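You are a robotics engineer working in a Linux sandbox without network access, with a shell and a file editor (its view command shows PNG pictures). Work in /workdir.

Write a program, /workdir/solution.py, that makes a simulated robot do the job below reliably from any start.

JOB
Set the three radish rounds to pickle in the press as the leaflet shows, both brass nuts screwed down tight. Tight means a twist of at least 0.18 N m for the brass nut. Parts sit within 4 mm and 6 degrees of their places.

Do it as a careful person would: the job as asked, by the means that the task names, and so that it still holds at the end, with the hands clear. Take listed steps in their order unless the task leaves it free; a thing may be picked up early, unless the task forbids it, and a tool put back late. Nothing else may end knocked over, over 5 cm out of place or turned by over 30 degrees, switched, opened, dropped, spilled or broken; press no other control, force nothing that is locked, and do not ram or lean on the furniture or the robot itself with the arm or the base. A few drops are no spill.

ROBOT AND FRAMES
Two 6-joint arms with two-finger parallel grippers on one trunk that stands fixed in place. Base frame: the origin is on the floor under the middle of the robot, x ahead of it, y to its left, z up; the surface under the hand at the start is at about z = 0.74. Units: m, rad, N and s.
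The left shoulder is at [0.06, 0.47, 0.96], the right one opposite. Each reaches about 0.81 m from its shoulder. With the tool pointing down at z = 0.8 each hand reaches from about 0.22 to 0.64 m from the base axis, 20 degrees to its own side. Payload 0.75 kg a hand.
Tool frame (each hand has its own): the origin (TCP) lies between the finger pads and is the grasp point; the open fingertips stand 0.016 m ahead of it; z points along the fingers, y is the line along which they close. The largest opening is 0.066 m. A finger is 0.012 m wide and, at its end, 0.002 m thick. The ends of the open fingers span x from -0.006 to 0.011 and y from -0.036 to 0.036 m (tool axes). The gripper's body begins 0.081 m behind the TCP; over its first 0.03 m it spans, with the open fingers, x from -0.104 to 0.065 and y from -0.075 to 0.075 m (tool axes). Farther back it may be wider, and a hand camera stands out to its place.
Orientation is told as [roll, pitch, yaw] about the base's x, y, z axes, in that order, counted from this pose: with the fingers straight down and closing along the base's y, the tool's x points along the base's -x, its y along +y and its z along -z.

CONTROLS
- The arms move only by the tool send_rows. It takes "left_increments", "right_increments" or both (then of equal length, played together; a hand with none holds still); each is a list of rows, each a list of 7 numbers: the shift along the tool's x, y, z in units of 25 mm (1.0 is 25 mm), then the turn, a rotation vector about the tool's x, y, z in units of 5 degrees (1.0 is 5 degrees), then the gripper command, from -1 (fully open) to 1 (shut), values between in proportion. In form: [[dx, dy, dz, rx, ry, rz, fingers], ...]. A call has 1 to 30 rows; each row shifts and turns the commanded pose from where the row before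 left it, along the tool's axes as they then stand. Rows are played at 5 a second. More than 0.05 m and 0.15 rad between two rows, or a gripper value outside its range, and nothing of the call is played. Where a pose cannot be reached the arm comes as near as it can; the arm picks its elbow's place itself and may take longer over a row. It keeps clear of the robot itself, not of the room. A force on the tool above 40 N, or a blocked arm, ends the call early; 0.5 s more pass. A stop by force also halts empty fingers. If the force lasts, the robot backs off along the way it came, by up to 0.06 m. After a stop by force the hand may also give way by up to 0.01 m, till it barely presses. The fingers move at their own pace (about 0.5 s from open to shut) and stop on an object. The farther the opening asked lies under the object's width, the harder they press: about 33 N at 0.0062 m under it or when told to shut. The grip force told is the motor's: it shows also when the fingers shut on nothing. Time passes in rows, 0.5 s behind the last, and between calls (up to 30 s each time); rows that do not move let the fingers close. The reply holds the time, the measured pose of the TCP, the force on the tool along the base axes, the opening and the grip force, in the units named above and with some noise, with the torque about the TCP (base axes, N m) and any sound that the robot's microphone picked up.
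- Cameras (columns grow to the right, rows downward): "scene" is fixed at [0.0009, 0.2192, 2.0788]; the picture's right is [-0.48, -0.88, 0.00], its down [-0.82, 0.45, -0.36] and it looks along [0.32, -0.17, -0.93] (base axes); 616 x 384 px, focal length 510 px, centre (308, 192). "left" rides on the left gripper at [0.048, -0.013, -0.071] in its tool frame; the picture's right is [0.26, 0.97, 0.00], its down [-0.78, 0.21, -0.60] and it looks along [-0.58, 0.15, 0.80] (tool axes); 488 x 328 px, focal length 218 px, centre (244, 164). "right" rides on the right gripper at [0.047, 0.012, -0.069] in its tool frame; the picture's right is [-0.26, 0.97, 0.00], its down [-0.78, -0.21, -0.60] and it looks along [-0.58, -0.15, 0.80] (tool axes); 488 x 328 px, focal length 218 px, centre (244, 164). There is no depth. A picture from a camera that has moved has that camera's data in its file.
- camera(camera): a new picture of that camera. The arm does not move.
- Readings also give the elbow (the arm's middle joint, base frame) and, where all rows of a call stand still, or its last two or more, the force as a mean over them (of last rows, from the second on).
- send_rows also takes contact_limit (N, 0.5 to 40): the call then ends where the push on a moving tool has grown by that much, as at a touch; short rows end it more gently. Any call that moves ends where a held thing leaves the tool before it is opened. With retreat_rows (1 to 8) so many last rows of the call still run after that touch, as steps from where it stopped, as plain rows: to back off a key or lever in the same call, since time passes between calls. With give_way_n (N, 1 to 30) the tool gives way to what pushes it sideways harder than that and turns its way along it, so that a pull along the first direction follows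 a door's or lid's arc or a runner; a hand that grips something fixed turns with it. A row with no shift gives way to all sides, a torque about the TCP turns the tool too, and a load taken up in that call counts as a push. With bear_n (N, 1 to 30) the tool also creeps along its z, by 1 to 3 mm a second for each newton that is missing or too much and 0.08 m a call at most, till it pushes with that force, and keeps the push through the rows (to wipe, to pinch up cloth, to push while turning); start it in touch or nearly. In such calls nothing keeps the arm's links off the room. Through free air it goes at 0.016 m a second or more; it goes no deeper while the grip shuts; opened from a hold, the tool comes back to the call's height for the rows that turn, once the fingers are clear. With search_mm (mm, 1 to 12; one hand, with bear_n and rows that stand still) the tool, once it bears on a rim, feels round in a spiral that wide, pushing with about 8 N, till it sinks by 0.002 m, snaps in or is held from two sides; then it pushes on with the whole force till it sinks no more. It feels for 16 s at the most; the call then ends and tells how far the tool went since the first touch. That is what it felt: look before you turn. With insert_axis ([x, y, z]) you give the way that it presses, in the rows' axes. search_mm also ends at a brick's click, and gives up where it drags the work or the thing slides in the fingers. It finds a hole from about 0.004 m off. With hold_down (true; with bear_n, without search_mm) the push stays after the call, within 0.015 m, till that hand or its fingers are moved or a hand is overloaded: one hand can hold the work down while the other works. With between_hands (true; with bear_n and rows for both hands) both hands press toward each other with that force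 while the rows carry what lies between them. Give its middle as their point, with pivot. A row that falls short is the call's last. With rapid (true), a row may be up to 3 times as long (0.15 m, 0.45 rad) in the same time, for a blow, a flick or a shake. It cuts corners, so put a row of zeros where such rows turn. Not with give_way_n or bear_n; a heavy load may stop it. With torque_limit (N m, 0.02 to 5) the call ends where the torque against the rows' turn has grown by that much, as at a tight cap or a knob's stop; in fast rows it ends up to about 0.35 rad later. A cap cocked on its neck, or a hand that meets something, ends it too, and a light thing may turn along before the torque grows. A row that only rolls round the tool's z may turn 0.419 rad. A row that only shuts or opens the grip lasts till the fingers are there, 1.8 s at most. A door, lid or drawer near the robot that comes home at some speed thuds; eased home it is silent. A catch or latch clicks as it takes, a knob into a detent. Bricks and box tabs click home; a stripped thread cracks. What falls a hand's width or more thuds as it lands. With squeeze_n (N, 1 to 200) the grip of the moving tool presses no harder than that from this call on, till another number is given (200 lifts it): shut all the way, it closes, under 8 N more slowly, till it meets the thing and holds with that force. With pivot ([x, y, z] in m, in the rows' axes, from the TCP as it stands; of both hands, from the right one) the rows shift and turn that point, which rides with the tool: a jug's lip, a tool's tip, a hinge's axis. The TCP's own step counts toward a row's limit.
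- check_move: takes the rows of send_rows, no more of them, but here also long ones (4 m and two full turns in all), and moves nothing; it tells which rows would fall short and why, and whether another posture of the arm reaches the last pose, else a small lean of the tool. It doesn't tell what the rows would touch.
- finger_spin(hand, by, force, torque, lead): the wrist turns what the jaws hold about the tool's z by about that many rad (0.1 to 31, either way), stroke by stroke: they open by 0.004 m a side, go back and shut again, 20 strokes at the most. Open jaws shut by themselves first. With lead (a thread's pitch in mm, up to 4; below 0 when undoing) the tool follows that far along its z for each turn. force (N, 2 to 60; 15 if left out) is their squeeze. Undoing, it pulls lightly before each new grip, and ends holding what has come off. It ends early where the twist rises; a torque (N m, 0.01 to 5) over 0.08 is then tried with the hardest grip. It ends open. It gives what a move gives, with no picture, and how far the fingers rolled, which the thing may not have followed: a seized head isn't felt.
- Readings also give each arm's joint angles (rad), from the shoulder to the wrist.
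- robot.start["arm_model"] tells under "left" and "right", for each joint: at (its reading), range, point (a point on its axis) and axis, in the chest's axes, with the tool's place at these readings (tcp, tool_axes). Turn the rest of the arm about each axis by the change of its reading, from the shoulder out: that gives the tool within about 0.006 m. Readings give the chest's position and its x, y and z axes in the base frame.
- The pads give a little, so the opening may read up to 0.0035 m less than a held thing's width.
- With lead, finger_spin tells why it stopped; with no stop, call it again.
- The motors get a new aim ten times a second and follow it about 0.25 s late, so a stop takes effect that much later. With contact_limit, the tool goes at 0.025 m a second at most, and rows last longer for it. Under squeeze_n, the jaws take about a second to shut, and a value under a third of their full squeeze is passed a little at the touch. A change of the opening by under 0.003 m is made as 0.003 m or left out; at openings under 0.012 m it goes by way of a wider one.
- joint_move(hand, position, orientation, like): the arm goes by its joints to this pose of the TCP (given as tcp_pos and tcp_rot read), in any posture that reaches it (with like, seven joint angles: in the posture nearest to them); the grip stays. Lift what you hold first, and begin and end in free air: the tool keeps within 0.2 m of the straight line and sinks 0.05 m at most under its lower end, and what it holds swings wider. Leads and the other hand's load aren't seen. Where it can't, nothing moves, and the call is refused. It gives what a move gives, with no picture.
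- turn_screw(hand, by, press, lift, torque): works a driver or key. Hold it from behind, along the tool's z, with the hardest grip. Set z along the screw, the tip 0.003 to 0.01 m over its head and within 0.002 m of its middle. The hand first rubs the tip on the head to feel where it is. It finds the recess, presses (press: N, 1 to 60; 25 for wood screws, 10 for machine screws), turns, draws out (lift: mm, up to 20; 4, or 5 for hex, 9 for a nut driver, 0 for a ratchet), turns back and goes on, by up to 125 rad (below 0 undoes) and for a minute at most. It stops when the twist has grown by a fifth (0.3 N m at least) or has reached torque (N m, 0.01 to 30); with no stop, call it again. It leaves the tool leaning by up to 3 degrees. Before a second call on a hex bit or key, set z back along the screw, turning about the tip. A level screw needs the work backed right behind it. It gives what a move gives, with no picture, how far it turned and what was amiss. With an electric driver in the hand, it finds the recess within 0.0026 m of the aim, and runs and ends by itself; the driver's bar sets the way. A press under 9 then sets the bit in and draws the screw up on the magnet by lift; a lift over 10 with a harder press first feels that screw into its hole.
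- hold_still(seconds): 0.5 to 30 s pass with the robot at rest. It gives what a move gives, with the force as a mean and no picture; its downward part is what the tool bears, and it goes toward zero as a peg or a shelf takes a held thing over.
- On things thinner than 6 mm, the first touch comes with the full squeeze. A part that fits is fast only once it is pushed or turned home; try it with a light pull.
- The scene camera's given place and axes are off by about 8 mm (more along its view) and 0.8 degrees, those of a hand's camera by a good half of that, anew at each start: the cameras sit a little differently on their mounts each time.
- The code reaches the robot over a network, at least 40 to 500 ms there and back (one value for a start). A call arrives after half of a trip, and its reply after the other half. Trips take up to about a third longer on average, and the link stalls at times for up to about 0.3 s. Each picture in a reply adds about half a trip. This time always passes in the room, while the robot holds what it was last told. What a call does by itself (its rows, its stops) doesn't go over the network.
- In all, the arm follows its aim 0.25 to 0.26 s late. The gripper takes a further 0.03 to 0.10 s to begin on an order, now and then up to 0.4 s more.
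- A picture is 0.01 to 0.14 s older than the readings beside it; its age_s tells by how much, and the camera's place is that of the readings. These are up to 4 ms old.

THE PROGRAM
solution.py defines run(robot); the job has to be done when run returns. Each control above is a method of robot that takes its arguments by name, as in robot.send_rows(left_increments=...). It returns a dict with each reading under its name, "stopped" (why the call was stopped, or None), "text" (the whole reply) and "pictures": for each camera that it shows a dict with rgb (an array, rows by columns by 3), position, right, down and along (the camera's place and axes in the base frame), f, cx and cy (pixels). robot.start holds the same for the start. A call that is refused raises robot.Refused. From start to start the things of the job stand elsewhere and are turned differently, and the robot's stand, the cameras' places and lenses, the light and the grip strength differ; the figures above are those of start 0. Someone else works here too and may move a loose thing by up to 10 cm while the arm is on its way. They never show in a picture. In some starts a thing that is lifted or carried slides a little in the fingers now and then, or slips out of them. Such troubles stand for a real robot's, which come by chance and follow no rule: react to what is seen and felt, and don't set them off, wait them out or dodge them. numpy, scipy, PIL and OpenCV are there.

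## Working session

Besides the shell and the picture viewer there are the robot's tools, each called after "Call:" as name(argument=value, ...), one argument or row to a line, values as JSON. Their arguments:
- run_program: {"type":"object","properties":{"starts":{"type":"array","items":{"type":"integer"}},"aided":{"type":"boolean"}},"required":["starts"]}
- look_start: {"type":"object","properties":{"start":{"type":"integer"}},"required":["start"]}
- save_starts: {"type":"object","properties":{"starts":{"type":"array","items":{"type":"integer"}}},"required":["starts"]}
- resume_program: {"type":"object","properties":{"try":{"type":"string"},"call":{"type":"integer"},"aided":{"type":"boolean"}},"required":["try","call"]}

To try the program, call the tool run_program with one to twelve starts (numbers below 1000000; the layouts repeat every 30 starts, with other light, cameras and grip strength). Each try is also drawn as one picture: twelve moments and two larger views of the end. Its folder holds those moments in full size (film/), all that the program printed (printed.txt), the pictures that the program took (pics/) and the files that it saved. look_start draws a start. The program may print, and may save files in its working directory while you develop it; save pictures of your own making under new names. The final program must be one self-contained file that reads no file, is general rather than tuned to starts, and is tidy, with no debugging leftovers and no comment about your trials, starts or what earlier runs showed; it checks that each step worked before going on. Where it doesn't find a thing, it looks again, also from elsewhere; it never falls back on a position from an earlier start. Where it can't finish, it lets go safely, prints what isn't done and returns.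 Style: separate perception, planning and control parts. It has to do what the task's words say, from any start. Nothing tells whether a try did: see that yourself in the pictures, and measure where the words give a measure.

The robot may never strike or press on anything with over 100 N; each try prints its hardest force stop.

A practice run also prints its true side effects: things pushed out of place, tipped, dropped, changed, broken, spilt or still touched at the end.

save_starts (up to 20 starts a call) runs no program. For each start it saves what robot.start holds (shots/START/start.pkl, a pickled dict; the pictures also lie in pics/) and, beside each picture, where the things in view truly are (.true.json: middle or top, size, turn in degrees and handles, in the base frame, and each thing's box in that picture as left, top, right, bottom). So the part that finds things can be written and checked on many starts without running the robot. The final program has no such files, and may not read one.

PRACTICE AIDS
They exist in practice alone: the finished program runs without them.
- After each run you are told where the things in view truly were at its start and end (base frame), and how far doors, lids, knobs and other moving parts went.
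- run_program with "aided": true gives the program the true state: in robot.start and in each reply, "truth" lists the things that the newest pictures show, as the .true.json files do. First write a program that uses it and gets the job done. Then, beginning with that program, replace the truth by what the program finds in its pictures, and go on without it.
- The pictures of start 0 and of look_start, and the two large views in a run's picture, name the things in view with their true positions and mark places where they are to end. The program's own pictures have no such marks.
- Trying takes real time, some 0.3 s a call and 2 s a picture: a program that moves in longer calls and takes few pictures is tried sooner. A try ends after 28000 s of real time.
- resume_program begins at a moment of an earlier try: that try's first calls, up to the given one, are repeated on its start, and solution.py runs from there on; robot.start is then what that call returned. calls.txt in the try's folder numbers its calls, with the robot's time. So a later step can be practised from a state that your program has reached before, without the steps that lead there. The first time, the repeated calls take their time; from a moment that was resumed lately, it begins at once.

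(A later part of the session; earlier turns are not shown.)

```bash
cd /workdir && cat src/41_room* src/42_grips* src/43_planner*
```

```text
# ======================================================================================
# Planning: the room that a hand needs
# ======================================================================================

def box_points(low, high, spacing):
    """Points on the faces of a box."""
    axes = [np.linspace(a, b, 2 + int((b - a) / spacing)) for a, b in zip(low, high)]
    points = np.array(list(itertools.product(*axes)))
    return points[((points == low) | (points == high)).any(1)]


@functools.lru_cache(maxsize=None)
def hand_points(hand, opening):
    """Points on a hand, in its tool frame; all but the fingers are taken a little too large."""
    points = []
    for behind_tip in (0, 5, 10, 16, 22, 29, 36, 44, 53, 62, 72):
        flare = max(behind_tip - 44, 0) * 0.4
        for x in np.linspace(-4 - 0.172 * behind_tip - flare, 9 + 0.243 * behind_tip + flare / 4, 4):
            for y in opening / MM / 2 + np.array([0, min(1.7 + 0.455 * behind_tip, 24)]):
                points += [(x, y, 16 - behind_tip), (x, -y, 16 - behind_tip)]
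    camera_y = CAMERA_MOUNT[hand][1, 3] / MM
    rail = box_points((-32, -79, -100), (32, 79, -66), 13)
    camera = box_points((34, camera_y - 16, -100), (66, camera_y + 16, -54), 13)
    housing = box_points((-119, -29, -139), (-32, 29, -80), 15)
    wrist = [circle(84, 14)[0] - depth * UP for depth in range(115, 220, 20)]
    return np.vstack([points, rail, camera, housing, *wrist]) * MM


def underside_points(shape):
    half = shape.size / 2
    if not shape.symmetry:
        return np.vstack([circle(shape.size[0], 16)[0], circle(half[0], 6)[0]])
    return box_points((-half[0], -half[1], 0), (half[0], half[1], 0), 0.009)


def moving_points(arm):
    """Points on the open hand and under what it holds."""
    points = hand_points(arm.hand, FULL_OPENING)
    return np.vstack([points, apply(arm.hold, underside_points(arm.load.shape))]) if arm.load else points


class Terrain:
    """The heights of all that stands on the table, but for some excluded things."""

    RASTER = Raster(0.001)
    MARGINS = (0.0, 0.002, 0.004, 0.007, 0.012)

    def __init__(self, world, *excluded):
        solids = [apply(T, corners) for shape, T in world.others(*excluded)
                  for corners in shape.footprints]
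        heights = np.full(self.RASTER.shape, TABLE_Z, np.float32)
        for corners in sorted(solids, key=lambda corners: corners[:, 2].max()):
            cv2.fillConvexPoly(heights, self.RASTER.hull(corners), corners[:, 2].max())
        self.heights = np.maximum(heights, self.RASTER.resampled(world.clutter))
        self.bare = self.RASTER.resampled(world.bare) > 0
        self.layers = [cv2.dilate(self.heights, self.RASTER.disc(m)) for m in self.MARGINS]

    def reserve(self, points):
        """Nothing is to be put down within the hull of these points."""
        self.bare = cv2.fillConvexPoly(self.bare.astype(np.uint8), self.RASTER.hull(points), 0) > 0

    def room(self, tools, points):
        """For each tool pose, the widest margin that its points keep; below 0 if they collide."""
        placed = apply_all(tools, points)
        cells = self.RASTER.cells(placed)
        cleared = sum((placed[..., 2] > layer[cells]).all(1) for layer in self.layers)
        return np.r_[-1.0, self.MARGINS][cleared]

    def crowding(self, shape, poses, margin):
        """For each pose of a thing, how much of it lacks this margin of free, level ground."""
        free = (self.bare & (np.abs(self.heights - poses[0, 2, 3]) < 0.003)).astype(np.uint8)
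        gaps = cv2.distanceTransform(free, cv2.DIST_L2, 3) * self.RASTER.cell
        cells = self.RASTER.cells(apply_all(poses, underside_points(shape)))
        return np.maximum(1 - gaps[cells] / margin, 0).sum(1)


def route(model, terrain, points, start, goal, pace):
    """Joint angles that lead from start to goal, up and over whatever lies between."""
    for level in np.arange(min(start[2, 3], goal[2, 3]), 1.1, 0.015):
        ends = [T if T[2, 3] >= level else within_reach(model, raised(T, level - T[2, 3]))
                for T in (start, goal)]
        first, last = joints_for(model.hand, np.array(ends))
        joints = np.linspace(first, last, 40)
        room = terrain.room(raised(forward(model.hand, joints), -0.018), points)
        if room.min() >= Terrain.MARGINS[-1] and stand_gap(model, joints).min() > 0:
            break
    path = joint_path(first, last, pace)
    if ends[0] is not start:
        path = straight_path(model.hand, start, ends[0], 0.6 * pace) + path
    if ends[1] is not goal:
        path += straight_path(model.hand, ends[1], goal, 0.6 * pace)
    return path


def vantage(world, arm, thing, near, focus):
    """The tool pose, turned like near and not far from it, that tells best where the thing is.

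    The focus is the pose, along the thing's axes, that matters the most.
    """
    offsets = np.array(list(itertools.product(*[np.arange(-0.12, 0.13, 0.03)] * 2, (0.02, 0.045, 0.08, 0.13))))
    tools = shifted(near, offsets)
    room = Terrain(world, arm.load).room(raised(tools, -0.015), moving_points(arm))
    usable = (reach_slack(arm.model, tools) > 0.01) & (room >= Terrain.MARGINS[-1])
    picture, shape = arm.blank_picture(), thing.shape
    stiffness = np.linalg.inv(resting_doubt(shape, 6, 4))

    def cost(k):
        picture.place = tools[k] @ arm.model.mount
        others = world.others(thing, arm.load) + ([(arm.load.shape, tools[k] @ arm.hold)] if arm.load else [])
        index = telling_edges(picture, shape, thing.pose, others)
        if len(index) < 20:
            return np.inf
        J = edge_jacobian(picture, thing.pose, shape.point[index],
                          edge_frames(picture, shape, thing.pose, index)[1])
        variance = np.diag(carried(np.linalg.inv(J.T @ J / 9 + stiffness), np.eye(4), focus))
        doubt = math.sqrt(variance[:2].sum() + bool(shape.symmetry) * variance[5] * 0.1 ** 2)
        return doubt + 0.012 * np.linalg.norm(offsets[k] - 0.035 * UP) + 0.05 / len(index)

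    return tools[min(np.flatnonzero(usable), key=cost)] if usable.any() else raised(near, 0.045)


# ======================================================================================
# Planning: how each part can be held, and where it belongs
# ======================================================================================

PINCH = np.array([2.5, 0.0, 8.0]) * MM  # the point of the tool that is put on a grip's spot
# Shut fingers that slide a thing: how far they lean, and how far the hand is swung (degrees).
PRESS_STYLES = [(0, 0), (20, 0), (33, 0), (40, 0), (47, 0),
                *((lean, side * swing) for lean, swing in ((34, 90), (40, 90), (40, 30), (47, 60))
                  for side in (-1, 1))]
LEANS = (-30, -25, -20, -15, -8, 0, 8, 15, 20, 25, 30, 35, 40, 45)


class Grips:
    """Tool poses along a thing's own axes. The fingers always close level."""

    def __init__(self, shape, spots, facings, width, squeeze):
        styles = list(itertools.product(spots, np.radians(facings), np.radians(LEANS)))
        turns = [tool_turn(facing, lean) for _, facing, lean in styles]
        self.poses = np.array([pose(np.array(spot) * MM - R @ PINCH, R)
                               for (spot, _, _), R in zip(styles, turns)])
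        self.spots = np.array([spot for spot, _, _ in styles]) * MM
        self.leans = np.array([lean for _, _, lean in styles])
        self.costs = 0.6 * self.leans ** 2 + 8 * np.linalg.norm(self.spots[:, :2], axis=1)
        self.turns = np.array([turn_pose(yaw) for yaw in
                               np.arange(0, 6.28, shape.symmetry or math.pi / 12)])
        self.width, self.squeeze = width * MM, squeeze


GRIPS = {
    GRID: Grips(GRID, [(28, y, 18) for y in (-20, -10, 0, 10, 20)], (-90, 90), 4, 30),
    RADISH: Grips(RADISH, [(0, 0, 20)], (0,), 46, 12),
    PLATE: Grips(PLATE, [(x, 0, 25) for x in (-22, -11, 0, 11, 22)], (0,), 26, 30),
    BAR: Grips(BAR, [(x, 0, 11) for x in (-POST_X, -72, -35, 0, 35, 72)], (0,), 32, 40),
    NUT: Grips(NUT, [(-1.5, 0, 10.5), (0, 0, 14)], (0,), 28, 40),
    POST: Grips(POST, [(0, 0, 50), (0, 0, 77)], (0,), 18, 40),
}

# A seat lies along the tub's axes; a part enters it from so high, and styles tells which grips do.
Seat = namedtuple("Seat", "name shape pose entry styles")


def seat(name, shape, x, z, entry, styles=True):
    return Seat(name, shape, pose(np.array([x, 0, z]) * MM), (entry - z) * MM, styles)


GRID_SEAT = seat("the grid in the tub", GRID, 0, 22, 66)
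RADISH_SEATS = [seat(f"a radish round in bay {k + 2}", RADISH, 56 * k, 27, 66) for k in (0, -1, 1)]
PLATE_SEAT = seat("the plate on the rounds", PLATE, 0, 49, 66)
BAR_SEAT = seat("the bar on the posts", BAR, 0, 89, 117,
                (GRIPS[BAR].leans >= 0) & (GRIPS[BAR].spots[:, 0] < -0.1))
NUT_SEATS = [seat(f"nut {k + 1} screwed tight", NUT, POST_X * side, 105, 117,
                  (GRIPS[NUT].leans == 0) & (GRIPS[NUT].spots[:, 2] < 0.012))
             for k, side in enumerate((-1, 1))]
SEATS = [GRID_SEAT, *RADISH_SEATS, PLATE_SEAT, BAR_SEAT, *NUT_SEATS]


def fills(thing, seat):
    """Whether the thing was seen to sit right; the margin grows toward the 4 mm allowed, try by try."""
    if thing.shape is not seat.shape or thing.seat is None:
        return False
    gap = (thing.seat - seat.pose)[:3, 3]
    return (np.linalg.norm(gap[:2]) < min(0.0025 + 0.0005 * thing.attempts, 0.0045)
            and abs(gap[2]) < 0.006 and tilt_of(thing.seat) < math.radians(5))


def open_seats(world):
    return [seat for seat in SEATS if not any(fills(thing, seat) for thing in world.things)]


# ======================================================================================
# Planning: the next move that brings a part nearer to its seat
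# ======================================================================================

# The hand takes the thing at thing.pose @ turn @ grip and lets it go at target @ grip.
Carry = namedtuple("Carry", "merit thing hand grip turn opening target seat")
Option = namedtuple("Option", "merit turn")
Slide = namedtuple("Slide", "thing hand press shift")
Centring = namedtuple("Centring", "thing hand press seat")
Drag = namedtuple("Drag", "hand post grip shift")

TUB_REACH = (0.475, 0.008)  # no farther ahead and aside, each hand gets straight over its post
BOARD_LEEWAY = 0.028


def flood(regions, source):
    """Steps from the source cell to each cell, where each step keeps within one of the regions."""
    steps = np.full(regions[0].shape, np.inf)
    steps[source] = 0
    for count in range(1, sum(steps.shape)):
        kernel = cv2.getStructuringElement(cv2.MORPH_CROSS if count % 2 else cv2.MORPH_RECT, (3, 3))
        for region in regions:
            front = cv2.dilate((region & (steps < count)).astype(np.uint8), kernel) > 0
            steps[front & region & np.isinf(steps)] = count
    return steps


def upright(T):
    return flat_pose(*T[:2, 3], yaw_of(T), T[2, 3])


def widened(points, margin):
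    return np.vstack([points + offset for offset in circle(2 * margin, 8)[0]])


class Planner:
    """Chooses hands, grips and stopovers by the reach and the room that they leave."""

    def __init__(self, world, models):
        self.world, self.models = world, models
        self.random = np.random.default_rng(0)
        self.board_moved = False  # it is eased aside once at the most
        self.tub_rest, self.tub_moves = None, 0  # where the tub was last left, and the moves since
        self.mishaps = {hand: [] for hand in SIDE}  # tool poses at which a step has failed

    def _merits(self, hand, terrain, shape, T, opening, rise=0.05):
        """Merit of each grip (rows) at each turn that leaves the thing the same (columns)."""
        grips, model = GRIPS[shape], self.models[hand]
        tools = (T @ grips.turns)[None] @ grips.poses[:, None]
        slack = np.minimum(reach_slack(model, tools), reach_slack(model, raised(tools, rise)))
        room = np.full(slack.shape, -1.0)
        room[slack > 0] = terrain.room(tools[slack > 0], hand_points(hand, opening))
        merits = np.minimum(slack / 0.08, 1) + 0.1 * slack + 14 * np.sqrt(np.abs(room))
        return np.where(room < 0, -np.inf, merits - grips.costs[:, None] / 2 - self._distrust(hand, tools))

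    def _distrust(self, hand, tools):
        """How often steps have failed at or over these tool poses."""
        return sum((np.linalg.norm((tools - failed)[..., :2, 3], axis=-1) < 0.012) * 0.7 *
                   (np.linalg.norm((tools - failed)[..., :3, :3], axis=(-1, -2)) < 0.17)
                   for failed in self.mishaps[hand])

    def _options(self, terrain, shape, T, opening, rise=0.05, styles=True):
        """For each hand and grip: its merit at the best of those turns, and that turn."""
        merits = np.array([self._merits(hand, terrain, shape, T, opening, rise) for hand in SIDE])
        return Option(np.where(styles, merits.max(2), -np.inf), merits.argmax(2))

    def _seat_options(self, terrain, seat):
        return self._options(terrain, seat.shape, self.world.tub.pose @ seat.pose,
                             GRIPS[seat.shape].width + 0.002, seat.entry + 0.005, seat.styles)

    def _pick_options(self, terrain, thing):
        """Open wide where there is room, else narrowly."""
        found = []
        for gap, cost in ((0.016, 0.0), (0.007, 0.6)):
            opening = GRIPS[thing.shape].width + gap
            option = self._options(terrain, thing.shape, self.world.resting(thing), opening)
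            found.append((Option(option.merit - cost, option.turn), opening))
        return found

    @staticmethod
    def _pairing(first, second):
        """Merits of holding on from one pose to the other; the worse end counts the more."""
        return np.minimum(first.merit, second.merit) + (first.merit + second.merit) / 2

    def _carry(self, thing, picks, place, target, seat=None):
        grips, carries = GRIPS[thing.shape], []
        for pick, opening in picks:
            merits = self._pairing(pick, place)
            best = np.unravel_index(merits.argmax(), merits.shape)
            carries.append(Carry(merits[best], thing, list(SIDE)[best[0]], grips.poses[best[1]],
                                 grips.turns[pick.turn[best]], opening,
                                 target @ grips.turns[place.turn[best]], seat))
        return self._best(carries)

    @staticmethod
    def _best(carries):
        return max((c for c in carries if c and c.merit > -np.inf), key=lambda c: c.merit, default=None)

    def direct(self, thing, seat):
        terrain = Terrain(self.world, thing)
        return self._carry(thing, self._pick_options(terrain, thing), self._seat_options(terrain, seat),
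                           self.world.tub.pose @ seat.pose, seat)

    def _free_spots(self, terrain, thing):
        """Poses on the table or the board at which the thing would lie well clear of all else."""
        places = list(itertools.product(np.arange(0.24, 0.64, 0.015), np.arange(-0.4, 0.41, 0.015)))
        yaws = np.arange(0, thing.shape.symmetry or 0.1, math.pi / 8)
        spots = []
        for level, margin in ((TABLE_Z, 0.016), (TABLE_Z + BOARD.size[2], 0.008)):
            poses = np.array([flat_pose(x, y, yaw, level) for x, y in places for yaw in yaws])
            spots += list(poses[terrain.crowding(thing.shape, poses, margin) == 0])
        return [spots[k] for k in self.random.permutation(len(spots))[:300]]

    def stopover(self, thing, seat=None, keep_off=None):
        """A carry to a free spot: one from which the seat is reached, or one off the given points."""
        terrain, shape = Terrain(self.world, thing), thing.shape
        if keep_off is not None:
            terrain.reserve(keep_off)
        picks = self._pick_options(terrain, thing)
        if not any(np.isfinite(pick.merit).any() for pick, _ in picks):
            return None
        onward, carries = seat and self._seat_options(terrain, seat), []
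        for spot in self._free_spots(terrain, thing):
            place = self._options(terrain, shape, spot, picks[0][1])
            carry = self._carry(thing, picks, place, spot)
            if carry:
                legs = sorted((carry.merit, self._pairing(place, onward if seat else place).max()))
                way = np.linalg.norm(spot[:3, 3] - thing.position)
                carries.append(carry._replace(merit=0.8 * legs[0] + 0.2 * legs[1] - way - 0.8))
        return self._best(carries)

    def rest_for(self, arm):
        """A free spot nearby on which the hand can put down its load, as it now holds it."""
        thing, grips = arm.load, GRIPS[arm.load.shape]
        terrain = Terrain(self.world, thing)
        spots = (np.array(self._free_spots(terrain, thing))[:, None] @ grips.turns).reshape(-1, 4, 4)
        tools = spots @ inverse(arm.hold)
        slack = np.minimum(reach_slack(arm.model, tools), reach_slack(arm.model, raised(tools, 0.05)))
        room = terrain.room(raised(tools, 0.004), hand_points(arm.hand, grips.width + 0.016))
        ways = np.linalg.norm((tools - arm.tool)[:, :3], axis=(1, 2))
        merits = np.minimum(slack, 0.08) * 20 + 2 * np.sign(room) + 80 * room.clip(0) - 0.3 * ways
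        return spots[np.argmax(merits - self._distrust(arm.hand, tools))]

    def _presses(self, thing, shifts, passable):
        """Ways to put shut fingertips on top of the thing, and at which shifts each is feasible."""
        shape, presses, feasible = thing.shape, [], []
        around = Terrain(self.world, thing)
        itself = Terrain(self.world, *(t for t in self.world.things if t is not thing))
        spots = np.array(list(itertools.product((0, -1, 1), (0, -1, 1), (0,))), float)
        spots = (spots if shape.symmetry else unit(spots)) * (shape.size / 2 - 0.011)
        for spot, (lean, swing), hand in itertools.product(spots, np.radians(PRESS_STYLES), SIDE):
            point = apply(thing.pose, spot + shape.top_at(spot) * UP)
            R = tool_turn(bearing(hand, point) + swing, lean, bearing(hand, point))
            press = pose(point - R @ [PINCH[0], 0, FINGERTIP], R)
            press = raised(press, np.abs(R[2, :2]) @ [0.0065, 0.0022])
            if itself.room(raised(press, 0.003)[None], hand_points(hand, 0.0)) > 0:
                tools, model = shifted(press, shifts), self.models[hand]
                fine = passable & (reach_slack(model, raised(tools, -0.012)) > 0.005)
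                fine &= reach_slack(model, raised(tools, 0.03)) > 0
                fine[fine] = around.room(raised(tools[fine], 0.003), hand_points(hand, 0.0)) >= 0.004
                presses.append((hand, press))
                feasible.append(fine)
        return presses, np.array(feasible)

    def slide(self, thing, seat):
        """A straight slide toward the nearest place from which the thing can be carried home."""
        terrain, shape, half = Terrain(self.world, thing), thing.shape, 26
        here, cells = (half, half), np.dstack(np.indices((2 * half + 1,) * 2))
        shifts = (cells - here) @ np.eye(2, 3) * 0.01
        poses = shifted(flat_pose(*thing.position[:2], yaw_of(thing.pose)), shifts)
        crowding = terrain.crowding(shape, poses.reshape(-1, 4, 4), 0.008).reshape(poses.shape[:2])
        presses, feasible = self._presses(thing, shifts, crowding <= crowding[here] + 0.5)
        regions = [feasible[[hand == other for other, _ in presses]].any(0) for hand in SIDE]
        way, onward = flood(regions, here), self._seat_options(terrain, seat)
        merits = np.full(way.shape, -np.inf)
        for cell in map(tuple, cells[np.isfinite(way) & (crowding == 0) & (cells.sum(2) % 2 == 0)]):
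            pick = self._options(terrain, shape, poses[cell], GRIPS[shape].width + 0.016)
            merits[cell] = self._pairing(pick, onward).max() - 0.04 * way[cell]
        if np.isinf(merits.max()):
            return None
        rest = flood(regions, np.unravel_index(merits.argmax(), merits.shape))
        for cell in sorted(map(tuple, cells[rest < rest[here] - 1]), key=lambda c: rest[c] + 0.3 * way[c]):
            rows, columns = np.round(np.linspace(here, cell, 2 * half)).astype(int).T
            for k in np.flatnonzero(feasible[:, rows, columns].all(1)):
                return Slide(thing, *presses[k], shifts[cell])
        return None

    def unblock(self, thing):
        """A carry that takes a loose neighbour away from the thing."""
        around = widened(apply(thing.pose, thing.shape.corners), 0.09)
        for other in self.world.loose_within(around, thing):
            carry = self.stopover(other, keep_off=around)
            if carry:
                return carry
        return None

    def candidates(self, seat):
        """The parts that may go on a seat; of two nuts, the one that lies on its side."""
        loose = [t for t in self.world.things if t.shape is seat.shape and t.pose is not None
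                 and not any(fills(t, other) for other in SEATS)]
        if seat.shape is NUT:
            side = (self.world.tub.pose[:3, :3] @ seat.pose[:3, 3])[1]
            return sorted(loose, key=lambda t: side * t.position[1])[-1:]
        return loose

    def toward(self, seat):
        """The best move toward putting a part on the seat."""
        things = self.candidates(seat)
        if not things:
            return None
        direct = self._best(self.direct(thing, seat) for thing in things if not self.world.leans(thing))
        if direct and direct.merit > 2.8:
            return direct
        if np.isinf(self._seat_options(Terrain(self.world), seat).merit.max()):
            return None
        return (self._best([direct, *(self.stopover(thing, seat) for thing in things)])
                or next(filter(None, (self.slide(thing, seat) for thing in things)), None)
                or self.unblock(things[0]))

    def _tub_place(self, tub):
        """The place for the tub between the arms, and how far the board keeps it from there."""
        posts = np.array([(tub @ post)[:2, 3] for post in POST_PLACES])
        posts[:, 0] = np.minimum(posts[:, 0], TUB_REACH[0])
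        place = flat_pose(posts[:, 0].mean(), np.clip(tub[1, 3], -TUB_REACH[1], TUB_REACH[1]),
                          math.atan2(*(posts[1] - posts[0])[::-1]), tub[2, 3])
        terrain = Terrain(self.world, *(t for t in self.world.things if t is not self.world.board))
        allowed = terrain.crowding(TUB, tub[None], 0.006)[0] + 0.5
        for short in np.arange(0, 0.08, 0.004):
            lane = np.array([blend(tub, shifted(place, [short, 0, 0]), k / 5) for k in range(1, 6)])
            if terrain.crowding(TUB, lane, 0.006).max() <= allowed:
                return lane[-1], short
        return place, 0.0

    def _short_slide(self, thing, shift):
        """The first hand and press that take the thing so far, if there is one."""
        presses, feasible = self._presses(thing, np.linspace(0, shift, 4), np.ones(4, bool))
        return next((press for press, fine in zip(presses, feasible) if fine.all()), None)

    def _board_slide(self, distance):
        shift = np.array([-min(distance, BOARD_LEEWAY), 0, 0])
        way = self._short_slide(self.world.board, shift)
        return way and Slide(self.world.board, *way, shift)

    def _stray_move(self, thing):
        """A move that brings a round, which lies astray in the tub, to the nearest open bay."""
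        shifts = [((self.world.tub.pose @ seat.pose - thing.pose)[:3, 3] * [1, 1, 0], seat)
                  for seat in open_seats(self.world) if seat.shape is RADISH]
        shift, seat = min(shifts, key=lambda pair: np.linalg.norm(pair[0]))
        way = self._short_slide(thing, shift)
        return Centring(thing, *way, seat) if way else self.direct(thing, seat)

    def _tub_move(self):
        """The next move that brings the tub within easy reach of both arms; None once it is."""
        tub = self.world.tub
        place, short = self._tub_place(upright(tub.pose))
        if short > 0.01 and not self.board_moved:
            self.board_moved = True
            return self._board_slide(short + 0.004) or self._tub_move()
        if max(np.linalg.norm(((place - tub.pose) @ post)[:2, 3]) for post in POST_PLACES) < 0.009:
            return None
        lane = np.vstack([apply(T, TUB.footprints[0]) for T in (tub.pose, place)])
        for thing in self.world.loose_within(lane, tub):
            carry = self.stopover(thing, keep_off=widened(lane, 0.02))
            if carry:
                return carry
        with_tub, without = Terrain(self.world), Terrain(self.world, tub)
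        grips, drags = GRIPS[POST], []
        for post, hand in itertools.product(POST_PLACES, SIDE):
            start = upright(tub.pose) @ post
            shift = (place @ post - start)[:3, 3]
            merits = np.minimum(self._merits(hand, with_tub, POST, start, grips.width + 0.016),
                                self._merits(hand, without, POST, shifted(start, shift), grips.width))
            style, turn = np.unravel_index(merits.argmax(), merits.shape)
            pulling = shift @ unit(start[:3, 3] - tub.position)
            if merits.max() > -np.inf and np.linalg.norm(shift) > 0.005:
                drags.append((pulling + np.linalg.norm(shift) + 0.001 * merits.max(),
                              Drag(hand, post, grips.turns[turn] @ grips.poses[style], shift)))
        return max(drags, key=lambda drag: drag[0])[1] if drags else None

    def next_move(self, seat):
        """First the tub is brought near, and the nuts out from behind it before it is built up."""
        tub = self.world.tub
        if self.tub_rest is None or np.abs(apply(tub.pose - self.tub_rest, TUB.corners)).max() > 0.015:
            move = self._tub_move() if self.tub_moves < 8 else None
            if move:
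                self.tub_moves += 1
                return move
            self.tub_rest, self.tub_moves = tub.pose, 0
        for thing in self.candidates(seat) if seat.shape is RADISH else ():
            if self.world.in_tub(thing):
                return self._stray_move(thing)
        for nut_seat in NUT_SEATS if seat is PLATE_SEAT else ():
            move = self.toward(nut_seat)
            if isinstance(move, Carry) and move.seat is None and move.thing.stopovers < 2:
                return move
        return self.toward(seat)
```

```bash
cd /workdir && cat src/32_survey* src/50_arm*
```

```text
# ======================================================================================
# Perception: finding things on the table
# ======================================================================================

BACK = 0.715  # the work area ends this far ahead


class Raster:
    """Square cells over the work area; rows run along x and columns along y."""

    ORIGIN, EXTENT = np.array([0.12, -0.66]), np.array([0.72, 1.32])

    def __init__(self, cell):
        self.cell = cell
        self.shape = tuple(np.round(self.EXTENT / cell).astype(int))

    def points(self, z):
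        cells = np.dstack(np.indices(self.shape))
        return np.dstack([self.ORIGIN + (cells + 0.5) * self.cell, np.full(self.shape, z)])

    def cells(self, points):
        cells = ((points[..., :2] - self.ORIGIN) / self.cell).astype(np.int32)
        return cells[..., 0].clip(0, self.shape[0] - 1), cells[..., 1].clip(0, self.shape[1] - 1)

    def hull(self, points):
        cells = (points[:, :2] - self.ORIGIN) / self.cell - 0.5
        return cv2.convexHull(np.round(cells[:, ::-1]).astype(np.int32))

    def resampled(self, image):
        return cv2.resize(image.astype(np.float32), self.shape[::-1], interpolation=cv2.INTER_NEAREST)

    def disc(self, radius):
        return cv2.getStructuringElement(cv2.MORPH_ELLIPSE, (2 * round(radius / self.cell) + 1,) * 2)


def ramp(values, low, high):
    return np.clip((values - low) / (high - low), 0, 1).astype(np.float32)


class TopView:
    """A picture laid flat on the table, with its colours told relative to the table's."""

    RASTER, LEVEL = Raster(0.003), TABLE_Z + 0.014

    def __init__(self, picture):
        self.picture = picture
        self.points = self.RASTER.points(self.LEVEL)
        pixels = picture.project(np.eye(4), self.points)
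        self.seen = sample(picture.blocked, pixels) == 0
        logs = np.log(sample(cv2.GaussianBlur(picture.rgb, (0, 0), 0.7), pixels) + 8)
        colours = np.dstack([logs[..., 0] - logs[..., 1], logs[..., 2] - logs[..., 1], logs[..., 1]])
        middle = (np.abs(self.points[..., :2] - [0.49, 0]) < [0.2, 0.33]).all(2) & self.seen
        pale = colours[middle & (colours[..., 2] > 4.5) & (colours[..., 0] < 0.04)]
        table = np.median(pale, axis=0) if len(pale) else np.zeros(3)
        red, blue, light = np.moveaxis(colours - table, 2, 0)
        self.whiteness = (blue + light).astype(np.float32)
        self.classes = {
            "brown": ramp(red, 0.14, 0.26) * ramp(-light, 0.1, 0.22),
            "green": ramp(-red, 0.2, 0.35) * ramp(-blue, 0.15, 0.3),
            "tan": ramp(red - blue, 0.1, 0.25) * ramp(light, -0.45, -0.3) * ramp(red, -0.06, 0),
            "gold": ramp(-blue, 0.33, 0.5) * ramp(red, -0.2, -0.05) * ramp(light, -0.8, -0.55),
            "blue": ramp(blue - red, 0.18, 0.3) * ramp(blue, 0.02, 0.12),
        }
        painted = (np.abs(red) < 0.085) & (np.abs(blue) < 0.11) & (np.abs(light + 0.15) < 0.5)
        wooden = (np.abs(red - 0.1) < 0.1) & (np.abs(blue + 0.2) < 0.2) & (np.abs(light) < 0.35)
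        smooth = np.hypot(*np.gradient(self.whiteness)) < 0.035
        self.table = (painted | wooden & (self.points[..., 1] < 0)) & smooth & self.seen
        self.top = self._table_top(painted & self.seen)
        reach = np.min([np.linalg.norm(self.points[..., :2] - s[:2], axis=2)
                        for s in SHOULDER.values()], axis=0)
        self.area = (self.top > 0) & self.seen & (reach < 0.80) & (self.points[..., 0] < 0.76)

    def _table_top(self, painted):
        """The hull of the broad patches that have the table's colour."""
        painted = cv2.morphologyEx(painted.astype(np.uint8), cv2.MORPH_OPEN, self.RASTER.disc(0.012))
        _, labels, stats, _ = cv2.connectedComponentsWithStats(painted)
        broad = self.points[(painted > 0) & (stats[labels, cv2.CC_STAT_AREA] > 600)]
        top = np.zeros_like(painted)
        return cv2.fillConvexPoly(top, self.RASTER.hull(broad), 1) if len(broad) else top

    def _mean(self, image, stencil):
        stencil = stencil.astype(np.float32) / stencil.sum()
        seen = self.seen.astype(np.float32)
        return cv2.filter2D(image * seen, -1, stencil) / np.maximum(cv2.filter2D(seen, -1, stencil), 0.6)

    def _scores(self, shape, yaw):
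        """How well the shape, so turned, matches at each cell."""
        half = math.ceil((shape.size[0] / 2 + 0.03) / self.RASTER.cell)
        offsets = (np.dstack(np.indices((2 * half + 1,) * 2)) - half) * self.RASTER.cell
        local = offsets @ rot_z(yaw)[:2, :2]
        outside = ((np.abs(local) - shape.size[:2] / 2).max(2) if shape.symmetry
                   else np.linalg.norm(local, axis=2) - shape.size[0] / 2)
        inside, ring = outside < -0.002, (outside > 0.003) & (outside < 0.012)
        if shape is RADISH:
            sector = np.arctan2(local[..., 1], local[..., 0]) // (math.pi / 3)
            around = np.sort([self._mean(self.whiteness, ring & (sector == k)) for k in range(-3, 3)], 0)
            contrast = self._mean(self.whiteness, inside) - (around[-1] + around[-2]) / 2
            return 4 * np.minimum(contrast, self._mean(self.whiteness, inside) + 0.2)
        if shape is TUB:
            inside &= (np.abs(local) > [0.09, 0.046]).any(2)
        image = self.classes[CUE_NAMES[shape.cue[0]]]
        return self._mean(image, inside) - self._mean(image, ring)

    def candidates(self, shape, count):
        """Where the shape may lie, the most likely first, as points at LEVEL and turns."""
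        yaws = np.arange(0, shape.symmetry or 0.01, math.pi / 24)
        scores = np.array([self._scores(shape, yaw) for yaw in yaws])
        best, found = scores.max(0) * self.area, []
        while len(found) < count and best.max() > 0.22:
            cell = np.unravel_index(best.argmax(), best.shape)
            found.append((self.points[cell], yaws[scores[:, cell[0], cell[1]].argmax()]))
            best[np.linalg.norm(self.points - self.points[cell], axis=2) < 0.7 * shape.size[1]] = 0
        return found


class Thing:
    """A part on the table; seat is its pose along the tub's axes once it is in place."""

    def __init__(self, shape, T=None):
        self.shape, self.pose, self.seat = shape, T, None
        self.stopovers = self.attempts = 0  # how often it was put down on the way, and in the tub

    @property
    def position(self):
        return self.pose[:3, 3]


def resting_doubt(shape, shift_mm, turn_deg):
    """Covariance of a thing that lies flat. No picture tells the tilt of a round one."""
    height, tilt = (1.5, 0.6) if shape.symmetry else (3.0, 0.2)
    return spread(np.array([shift_mm, shift_mm, height]), np.array([tilt, tilt, turn_deg]))


def fit_in_hand(picture, shape, tool, hold, widths):
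    """Fit a held thing; a wider search is believed only if it does clearly better."""
    doubt = spread(np.array([2.5, 1.0, 3.0]), np.array([1.5, 3.0, 1.5]) if shape.symmetry else 0.1)
    doubt, best = carried(doubt, tool, tool @ hold), None
    for width in widths:
        sighting = fit(picture, shape, tool @ hold, width ** 2 * doubt)
        if best is None or sighting.count > 1.08 * best.count + 3:
            best = sighting
        if best.support > 0.92:
            break
    return best


class World:
    """Where the parts are, where the table is bare, and where other things stand."""

    def __init__(self):
        self.tub, self.grid, self.plate = Thing(TUB), Thing(GRID), Thing(PLATE)
        self.bar, self.board = Thing(BAR), Thing(BOARD)
        self.radishes, self.nuts = [Thing(RADISH) for _ in range(3)], [Thing(NUT) for _ in range(2)]
        self.things = [self.tub, self.board, self.grid, self.plate, self.bar, *self.radishes, *self.nuts]
        self.bare = self.clutter = None

    def others(self, *excluded):
        return [(t.shape, t.pose) for t in self.things if t.pose is not None and t not in excluded]

    def missing(self):
        return [t for t in self.things if t.pose is None and t is not self.board]

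    def loose_within(self, points, *excluded):
        """The parts, not yet in place, that reach into the hull of these points; nearest first."""
        def outline(corners):
            return cv2.convexHull(np.float32(corners[:, :2] / MM))

        loose = [t for t in self.things[2:] if t.pose is not None and t.seat is None and t not in excluded and
                 cv2.intersectConvexConvex(outline(points), outline(apply(t.pose, t.shape.corners)))[0]]
        return sorted(loose, key=lambda t: np.linalg.norm(t.position - points.mean(0)))

    def place(self, thing, T):
        """Set the pose of a thing; the tub keeps its x axis to the left, and takes its contents along."""
        thing.pose = T @ turn_pose(math.pi) if thing is self.tub and T[1, 0] < 0 else T
        for seated in self.things:
            if thing is self.tub and seated.seat is not None:
                seated.pose = thing.pose @ seated.seat

    def level_under(self, point, *excluded):
        """Height of whatever a thing with its middle over this point would rest on."""
        tops = [(t.pose[2, 3], t.shape.top_at(apply(inverse(t.pose), point))) for t in self.things
                if t.pose is not None and t not in excluded and (t.shape.symmetry or t.seat is not None)]
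        return max((base + top for base, top in tops if top), default=TABLE_Z)

    def in_tub(self, thing):
        return (np.abs(apply(inverse(self.tub.pose), thing.position)[:2]) < GRID.size[:2] / 2).all()

    def leans(self, thing):
        """Whether a round thing lies partly on the board's edge."""
        if thing.shape.symmetry or self.board.pose is None:
            return False
        beyond = (np.abs(apply(inverse(self.board.pose), thing.position)) - BOARD.size / 2)[:2].max()
        return -0.005 < beyond < thing.shape.size[0] / 2

    def resting(self, thing):
        """A thing's pose without the tilt and the height that one viewpoint has made out."""
        level = TABLE_Z if thing.shape in (TUB, BOARD) else self.level_under(thing.position, thing)
        return flat_pose(*thing.position[:2], yaw_of(thing.pose), level)

    def lay_flat(self, thing):
        self.place(thing, self.resting(thing))

    def _confirm(self, view, thing, point, yaw):
        """Fit the thing at a candidate place; None if the picture does not bear it out."""
        eye, shape = view.picture.place[:3, 3], thing.shape
        level = TABLE_Z if shape in (TUB, BOARD) else self.level_under(point, thing)
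        top = level + shape.centres[0, 2] + shape.slabs[0, 2]
        x, y, _ = eye + (point - eye) * (eye[2] - top) / (eye[2] - point[2])
        sighting = fit(view.picture, shape, flat_pose(x, y, yaw, level),
                       resting_doubt(shape, 6, 4), self.others(thing), tries=2)
        return sighting if sighting.support > 0.45 and sighting.count >= 12 else None

    def search(self, picture, wanted):
        """Find those of the wanted things that have no pose."""
        view = TopView(picture)
        for shape in dict.fromkeys(t.shape for t in wanted if t.pose is None):
            kin = [t for t in self.things if t.shape is shape]
            for point, yaw in view.candidates(shape, len(kin) + 2):
                thing = next((t for t in kin if t.pose is None and t in wanted), None)
                sighting = thing and self._confirm(view, thing, point, yaw)
                if sighting and all(np.linalg.norm((t.pose - sighting.pose)[:2, 3]) > 0.7 * shape.size[0]
                                    for t in kin if t.pose is not None):
                    self.place(thing, sighting.pose)

    def renew(self, picture):
        """Drop the poses that the picture does not bear out, and search for those things."""
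        for thing in self.things:
            if thing.pose is not None and thing.seat is None:
                sighting = fit(picture, thing.shape, thing.pose, resting_doubt(thing.shape, 5, 3),
                               self.others(thing), tries=1)
                if sighting.support < 0.45 or sighting.count < 12:
                    thing.pose = None
                elif np.abs(apply(sighting.pose - thing.pose, thing.shape.corners)).max() > 0.006:
                    self.place(thing, sighting.pose)
        self.search(picture, self.things)

    def chart(self, picture):
        """Take what is neither table nor one of the parts for clutter to be kept clear of."""
        view = TopView(picture)
        parts, eye = np.zeros_like(view.top), picture.place[:3, 3]
        for shape, T in self.others():
            corners = apply(T, shape.corners)
            thrown = eye + (corners - eye) * (eye[2] - view.LEVEL) / (eye[2] - corners[:, 2:])
            cv2.fillConvexPoly(parts, view.RASTER.hull(np.vstack([corners, thrown])), 1)
        ahead = view.points[..., 0]
        clutter = ~view.table & ((view.top > 0) | (ahead > 0.36))
        clutter = cv2.morphologyEx(clutter.astype(np.uint8), cv2.MORPH_CLOSE, view.RASTER.disc(0.006))
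        clutter[cv2.dilate(parts, view.RASTER.disc(0.012)) > 0] = 0
        clutter = cv2.morphologyEx(clutter, cv2.MORPH_OPEN, view.RASTER.disc(0.015))
        depth = cv2.distanceTransform(clutter, cv2.DIST_L2, 3) * view.RASTER.cell
        # One picture gives no heights: broad things count as taller, and the back as a wall.
        self.clutter = np.maximum(clutter * (TABLE_Z + 0.055 + 0.3 * depth), TABLE_Z + 1.5 * (ahead - BACK))
        self.bare = (view.top > 0) & (self.clutter <= TABLE_Z)


def scene_picture(record, correction=np.eye(4)):
    return Picture(record["rgb"], correction @ told_place(record), told_lens(record))


def scene_correction(record, rough_tub, tub):
    """The motion of the scene camera that makes it agree with the hands about the tub."""
    picture = scene_picture(record)
    doubt = carried(spread(np.array([8, 8, 20]), 0.8), picture.place, rough_tub)
    seen = fit(picture, TUB, rough_tub, doubt / 4 + resting_doubt(TUB, 3, 1)).pose
    level = flat_pose(*seen[:2, 3], yaw_of(seen), seen[2, 3])
    return flat_pose(*tub[:2, 3], yaw_of(tub)) @ inverse(level)


# ======================================================================================
# Control: a soft arm with friction in its joints
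# ======================================================================================

class Setback(Exception):
    """A step did not go as planned; it can be tried afresh."""


Contact = namedtuple("Contact", "tool moment")


class Arm:
    """Moves one tool to true poses, making up for joint offsets, sag and friction."""

    FRICTION = 2.6  # the upward force that the joints' friction feigns on the way down, at the most

    def __init__(self, robot, hand):
        self.robot, self.hand, self.model = robot, hand, ArmModel(hand)
        self.trim = np.zeros(6)  # what the joints have lately lacked in free air
        self.fingers, self.shot = -1.0, None
        self.load = self.hold = None  # the thing in the fingers, and its pose along the tool's axes
        self._read(robot.start)
        self.command = read_pose(robot.start, hand)

    def _call(self, control, **arguments):
        try:
            self._read(control(**arguments))
        except self.robot.Refused as refusal:
            self._anchor()
            raise Setback(f"the {self.hand} arm refused a move ({refusal})") from None

    def _read(self, reply):
        self.reply = reply
        self.joints = joints_for(self.hand, read_pose(reply, self.hand))
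        self.opening = reply[self.hand + "_opening"]
        self.borne, self.moment = reply[self.hand + "_ft_force"][2], np.array(reply[self.hand + "_moment"])

    @property
    def true_joints(self):
        return self.joints + self.model.offsets

    @property
    def tool(self):
        return self.model.tool(self.joints)

    def _anchor(self):
        """After a stop the robot holds the arm where it stands, and goes on from there."""
        self.command = self._aim(self.true_joints, 0)

    def _aim(self, wanted, way):
        """The command that brings the joints to these true angles, as they move this way."""
        reach = np.linalg.norm((wrist_of(forward(self.hand, wanted)) - SHOULDER[self.hand])[:2])
        sag = np.array([0, 42 * reach, 8, 0, 0, 0]) * 1e-3
        friction = np.array([4, 23 * reach, 5.5, 1, 1, 3.5]) * 1e-3
        aim = wanted - self.model.offsets - sag + way * friction + self.trim
        aim[2] = max(aim[2], 0.3)
        return forward(self.hand, aim)

    def _play(self, commands, **options):
        rows = []
        for target in commands:
            step = difference(self.command, target)
            count = max(1, math.ceil(np.linalg.norm(step[:3]) / 0.048),
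                        math.ceil(np.linalg.norm(step[3:]) / 0.145))
            start = self.command
            for k in range(1, count + 1):
                waypoint = blend(start, target, k / count)
                step = difference(self.command, waypoint)
                rows.append([*map(float, step[:3] / 0.025), *map(float, np.degrees(step[3:]) / 5),
                             self.fingers])
                self.command = waypoint
        for first in range(0, len(rows), 30):
            self._call(self.robot.send_rows, **{self.hand + "_increments": rows[first:first + 30]}, **options)
            if self.reply["stopped"] or "out of reach" in self.reply["text"]:
                self._anchor()
                raise Setback(f"the {self.hand} arm stopped short ({self.reply['stopped']})")

    def press(self, path, start=None):
        """Aim through true joint angles, whatever holds the arm back; tells which way each went."""
        previous, way, commands = self.true_joints if start is None else start, np.zeros(6), []
        for wanted in path:
            change = np.where(np.abs(wanted - previous) > 1.5e-3, wanted - previous, 0.0)
            way, previous = np.where(change != 0, np.sign(change), way), previous + change
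            commands.append(self._aim(wanted, way))
        self._play(commands)
        return way

    def _learn(self, wanted, way):
        lack = np.clip(wanted - self.true_joints, -0.015, 0.015)
        self.trim = np.clip(self.trim + np.where(way == 0, 0.2, 0.35) * lack, -0.02, 0.02)

    def follow(self, path):
        """Go through true joint angles in free air, and learn from what the joints lack at the end."""
        self._learn(path[-1], self.press(path))

    def move(self, goal, pace=0.015):
        self.follow(straight_path(self.hand, self.tool, goal, pace))

    def push(self, goal, pace=0.015, start=None):
        self.press(straight_path(self.hand, self.tool if start is None else start, goal, pace))

    def _big_joints(self, goal):
        """Joint angles for a goal nearby; the shoulder is not turned by less than it sticks."""
        wanted = joints_for(self.hand, goal)
        if abs(wanted[0] - self.true_joints[0]) < 0.0035:
            wanted[0] = self.true_joints[0]
        return wanted

    def _pointing(self, joints, goal):
        """The same big joints, with the wrist bent so that the tool is plumb with the goal."""
        wrist = wrist_of(forward(self.hand, joints))
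        across = (goal[:2, 3] - wrist[:2]) / HAND_LENGTH
        axis = np.r_[across, -math.sqrt(1 - across @ across)]
        R = rot_exp(np.cross(goal[:3, 2], axis)) @ goal[:3, :3]
        return joints_for(self.hand, pose(wrist + HAND_LENGTH * axis, R))

    def nudge(self, goal):
        """A short step. The big joints stick, so the smaller ones do their last millimetres."""
        now, wanted = self.true_joints, self._big_joints(goal)
        kept = np.r_[wanted[0], now[1:]]
        lever = (wrist_of(forward(self.hand, kept + 1e-4 * np.eye(6)[2]))
                 - wrist_of(forward(self.hand, kept))) / 1e-4
        gap = wrist_of(goal) - wrist_of(forward(self.hand, kept))
        bend = gap[2] / lever[2] if abs(gap[2]) > 0.0015 else 0.0
        if np.linalg.norm(gap - bend * lever) < 0.0025 and abs(gap[2]) < 0.007:
            wanted[1:3] = now[1:3] + [0, bend]
        wanted = self._pointing(wanted, goal)
        self.follow([now + 0.7 * (wanted - now), wanted])

    def miss(self, goal):
        """How far the tool is off sideways, in height and in its turn about the vertical."""
        gap = self.tool[:3, 3] - goal[:3, 3]
        return np.linalg.norm(gap[:2]), gap[2], rot_log(self.tool[:3, :3] @ goal[:3, :3].T)[2]

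    def settle(self, goal, within, height=0.003, turn=0.012, rounds=6):
        for _ in range(rounds):
            aside, above, twist = self.miss(goal)
            if aside < within and abs(above) < height and abs(twist) < turn:
                break
            self.nudge(goal)

    def descend(self, goal, stride=0.008, tipping=np.inf):
        """Down till something bears or tips the tool, and no farther than goal; tells of a contact."""
        level, last = self.tool[2, 3], self.true_joints
        while level > goal[2, 3] + 0.001:
            step, before = min(stride, level - goal[2, 3]), self.tool[2, 3]
            level -= step
            wanted = self._pointing(self._big_joints(raised(goal, level - goal[2, 3])), goal)
            way = self.press([last + share * (wanted - last) for share in (0.45, 0.85, 1.0)], last)
            last, stalled = wanted, before - self.tool[2, 3] < 0.65 * step
            if (self.borne > self.FRICTION * (1.3 if stalled else 2.6) or self.tool[2, 3] - level > 0.012
                    or np.linalg.norm(self.moment[:2]) > tipping):
                contact = Contact(self.tool, self.moment)
                self.relax()
                return contact
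            if self.borne < self.FRICTION or not stalled:
                self._learn(wanted, way)
        return None

    def land(self, goal, stride, beyond=0.012):
        """Down onto whatever lies at about the goal; tells how high over the goal that is."""
        contact = self.descend(raised(goal, -beyond), stride)
        return (contact.tool if contact else self.tool)[2, 3] - goal[2, 3]

    def relax(self):
        """Take the command back to where the tool is, so that it no longer pushes."""
        rest = self._aim(self.true_joints, 0)
        self._play([blend(self.command, rest, share) for share in (0.5, 1.0)])

    def jump(self, goal):
        """Go by the robot's own joint move, which also sets the command anew."""
        aim = joints_for(self.hand, goal) - self.model.offsets
        command = forward(self.hand, aim)
        angles = Rotation.from_matrix(command[:3, :3] @ POINTING_DOWN).as_euler("xyz")
        self._call(self.robot.joint_move, hand=self.hand, position=command[:3, 3].tolist(),
                   orientation=angles.tolist(), like=np.insert(aim, 2, 0.0).tolist())
        self.command, self.trim = command, np.zeros(6)

    def roll(self, angle, pace=0.4, **options):
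        """Turn the hand clockwise about its own axis; tells whether it was stopped."""
        count, before = math.ceil(abs(angle) / pace), self.rolled
        rows = [[0.0] * 5 + [math.degrees(angle / count) / 5, self.fingers]] * count
        self._call(self.robot.send_rows, **{self.hand + "_increments": rows}, **options)
        stopped = bool(self.reply["stopped"])
        self.command = self.command @ turn_pose(self.rolled - before if stopped else angle)
        return stopped

    @property
    def rolled(self):
        """How far the hand stands clockwise of the middle of its range."""
        return SIDE[self.hand] * self.joints[5]

    def set_fingers(self, opening, **options):
        fingers = float(np.clip(1 - 2 * opening / FULL_OPENING, -1, 1))
        if fingers != self.fingers:
            self.fingers = fingers
            self._play([self.command], **options)

    def shoot(self):
        record = self.robot.camera(camera=self.hand)["pictures"][self.hand]
        joints = joints_for(self.hand, told_place(record) @ inverse(CAMERA_MOUNT[self.hand]))
        self.shot = Shot(self.hand, record["rgb"], told_lens(record), joints, self.opening)
        return self.shot

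    def blank_picture(self):
        """The camera's lens and what the fingers now cover, for planning a view."""
        return self.model.picture(self.shot._replace(opening=self.opening))
```

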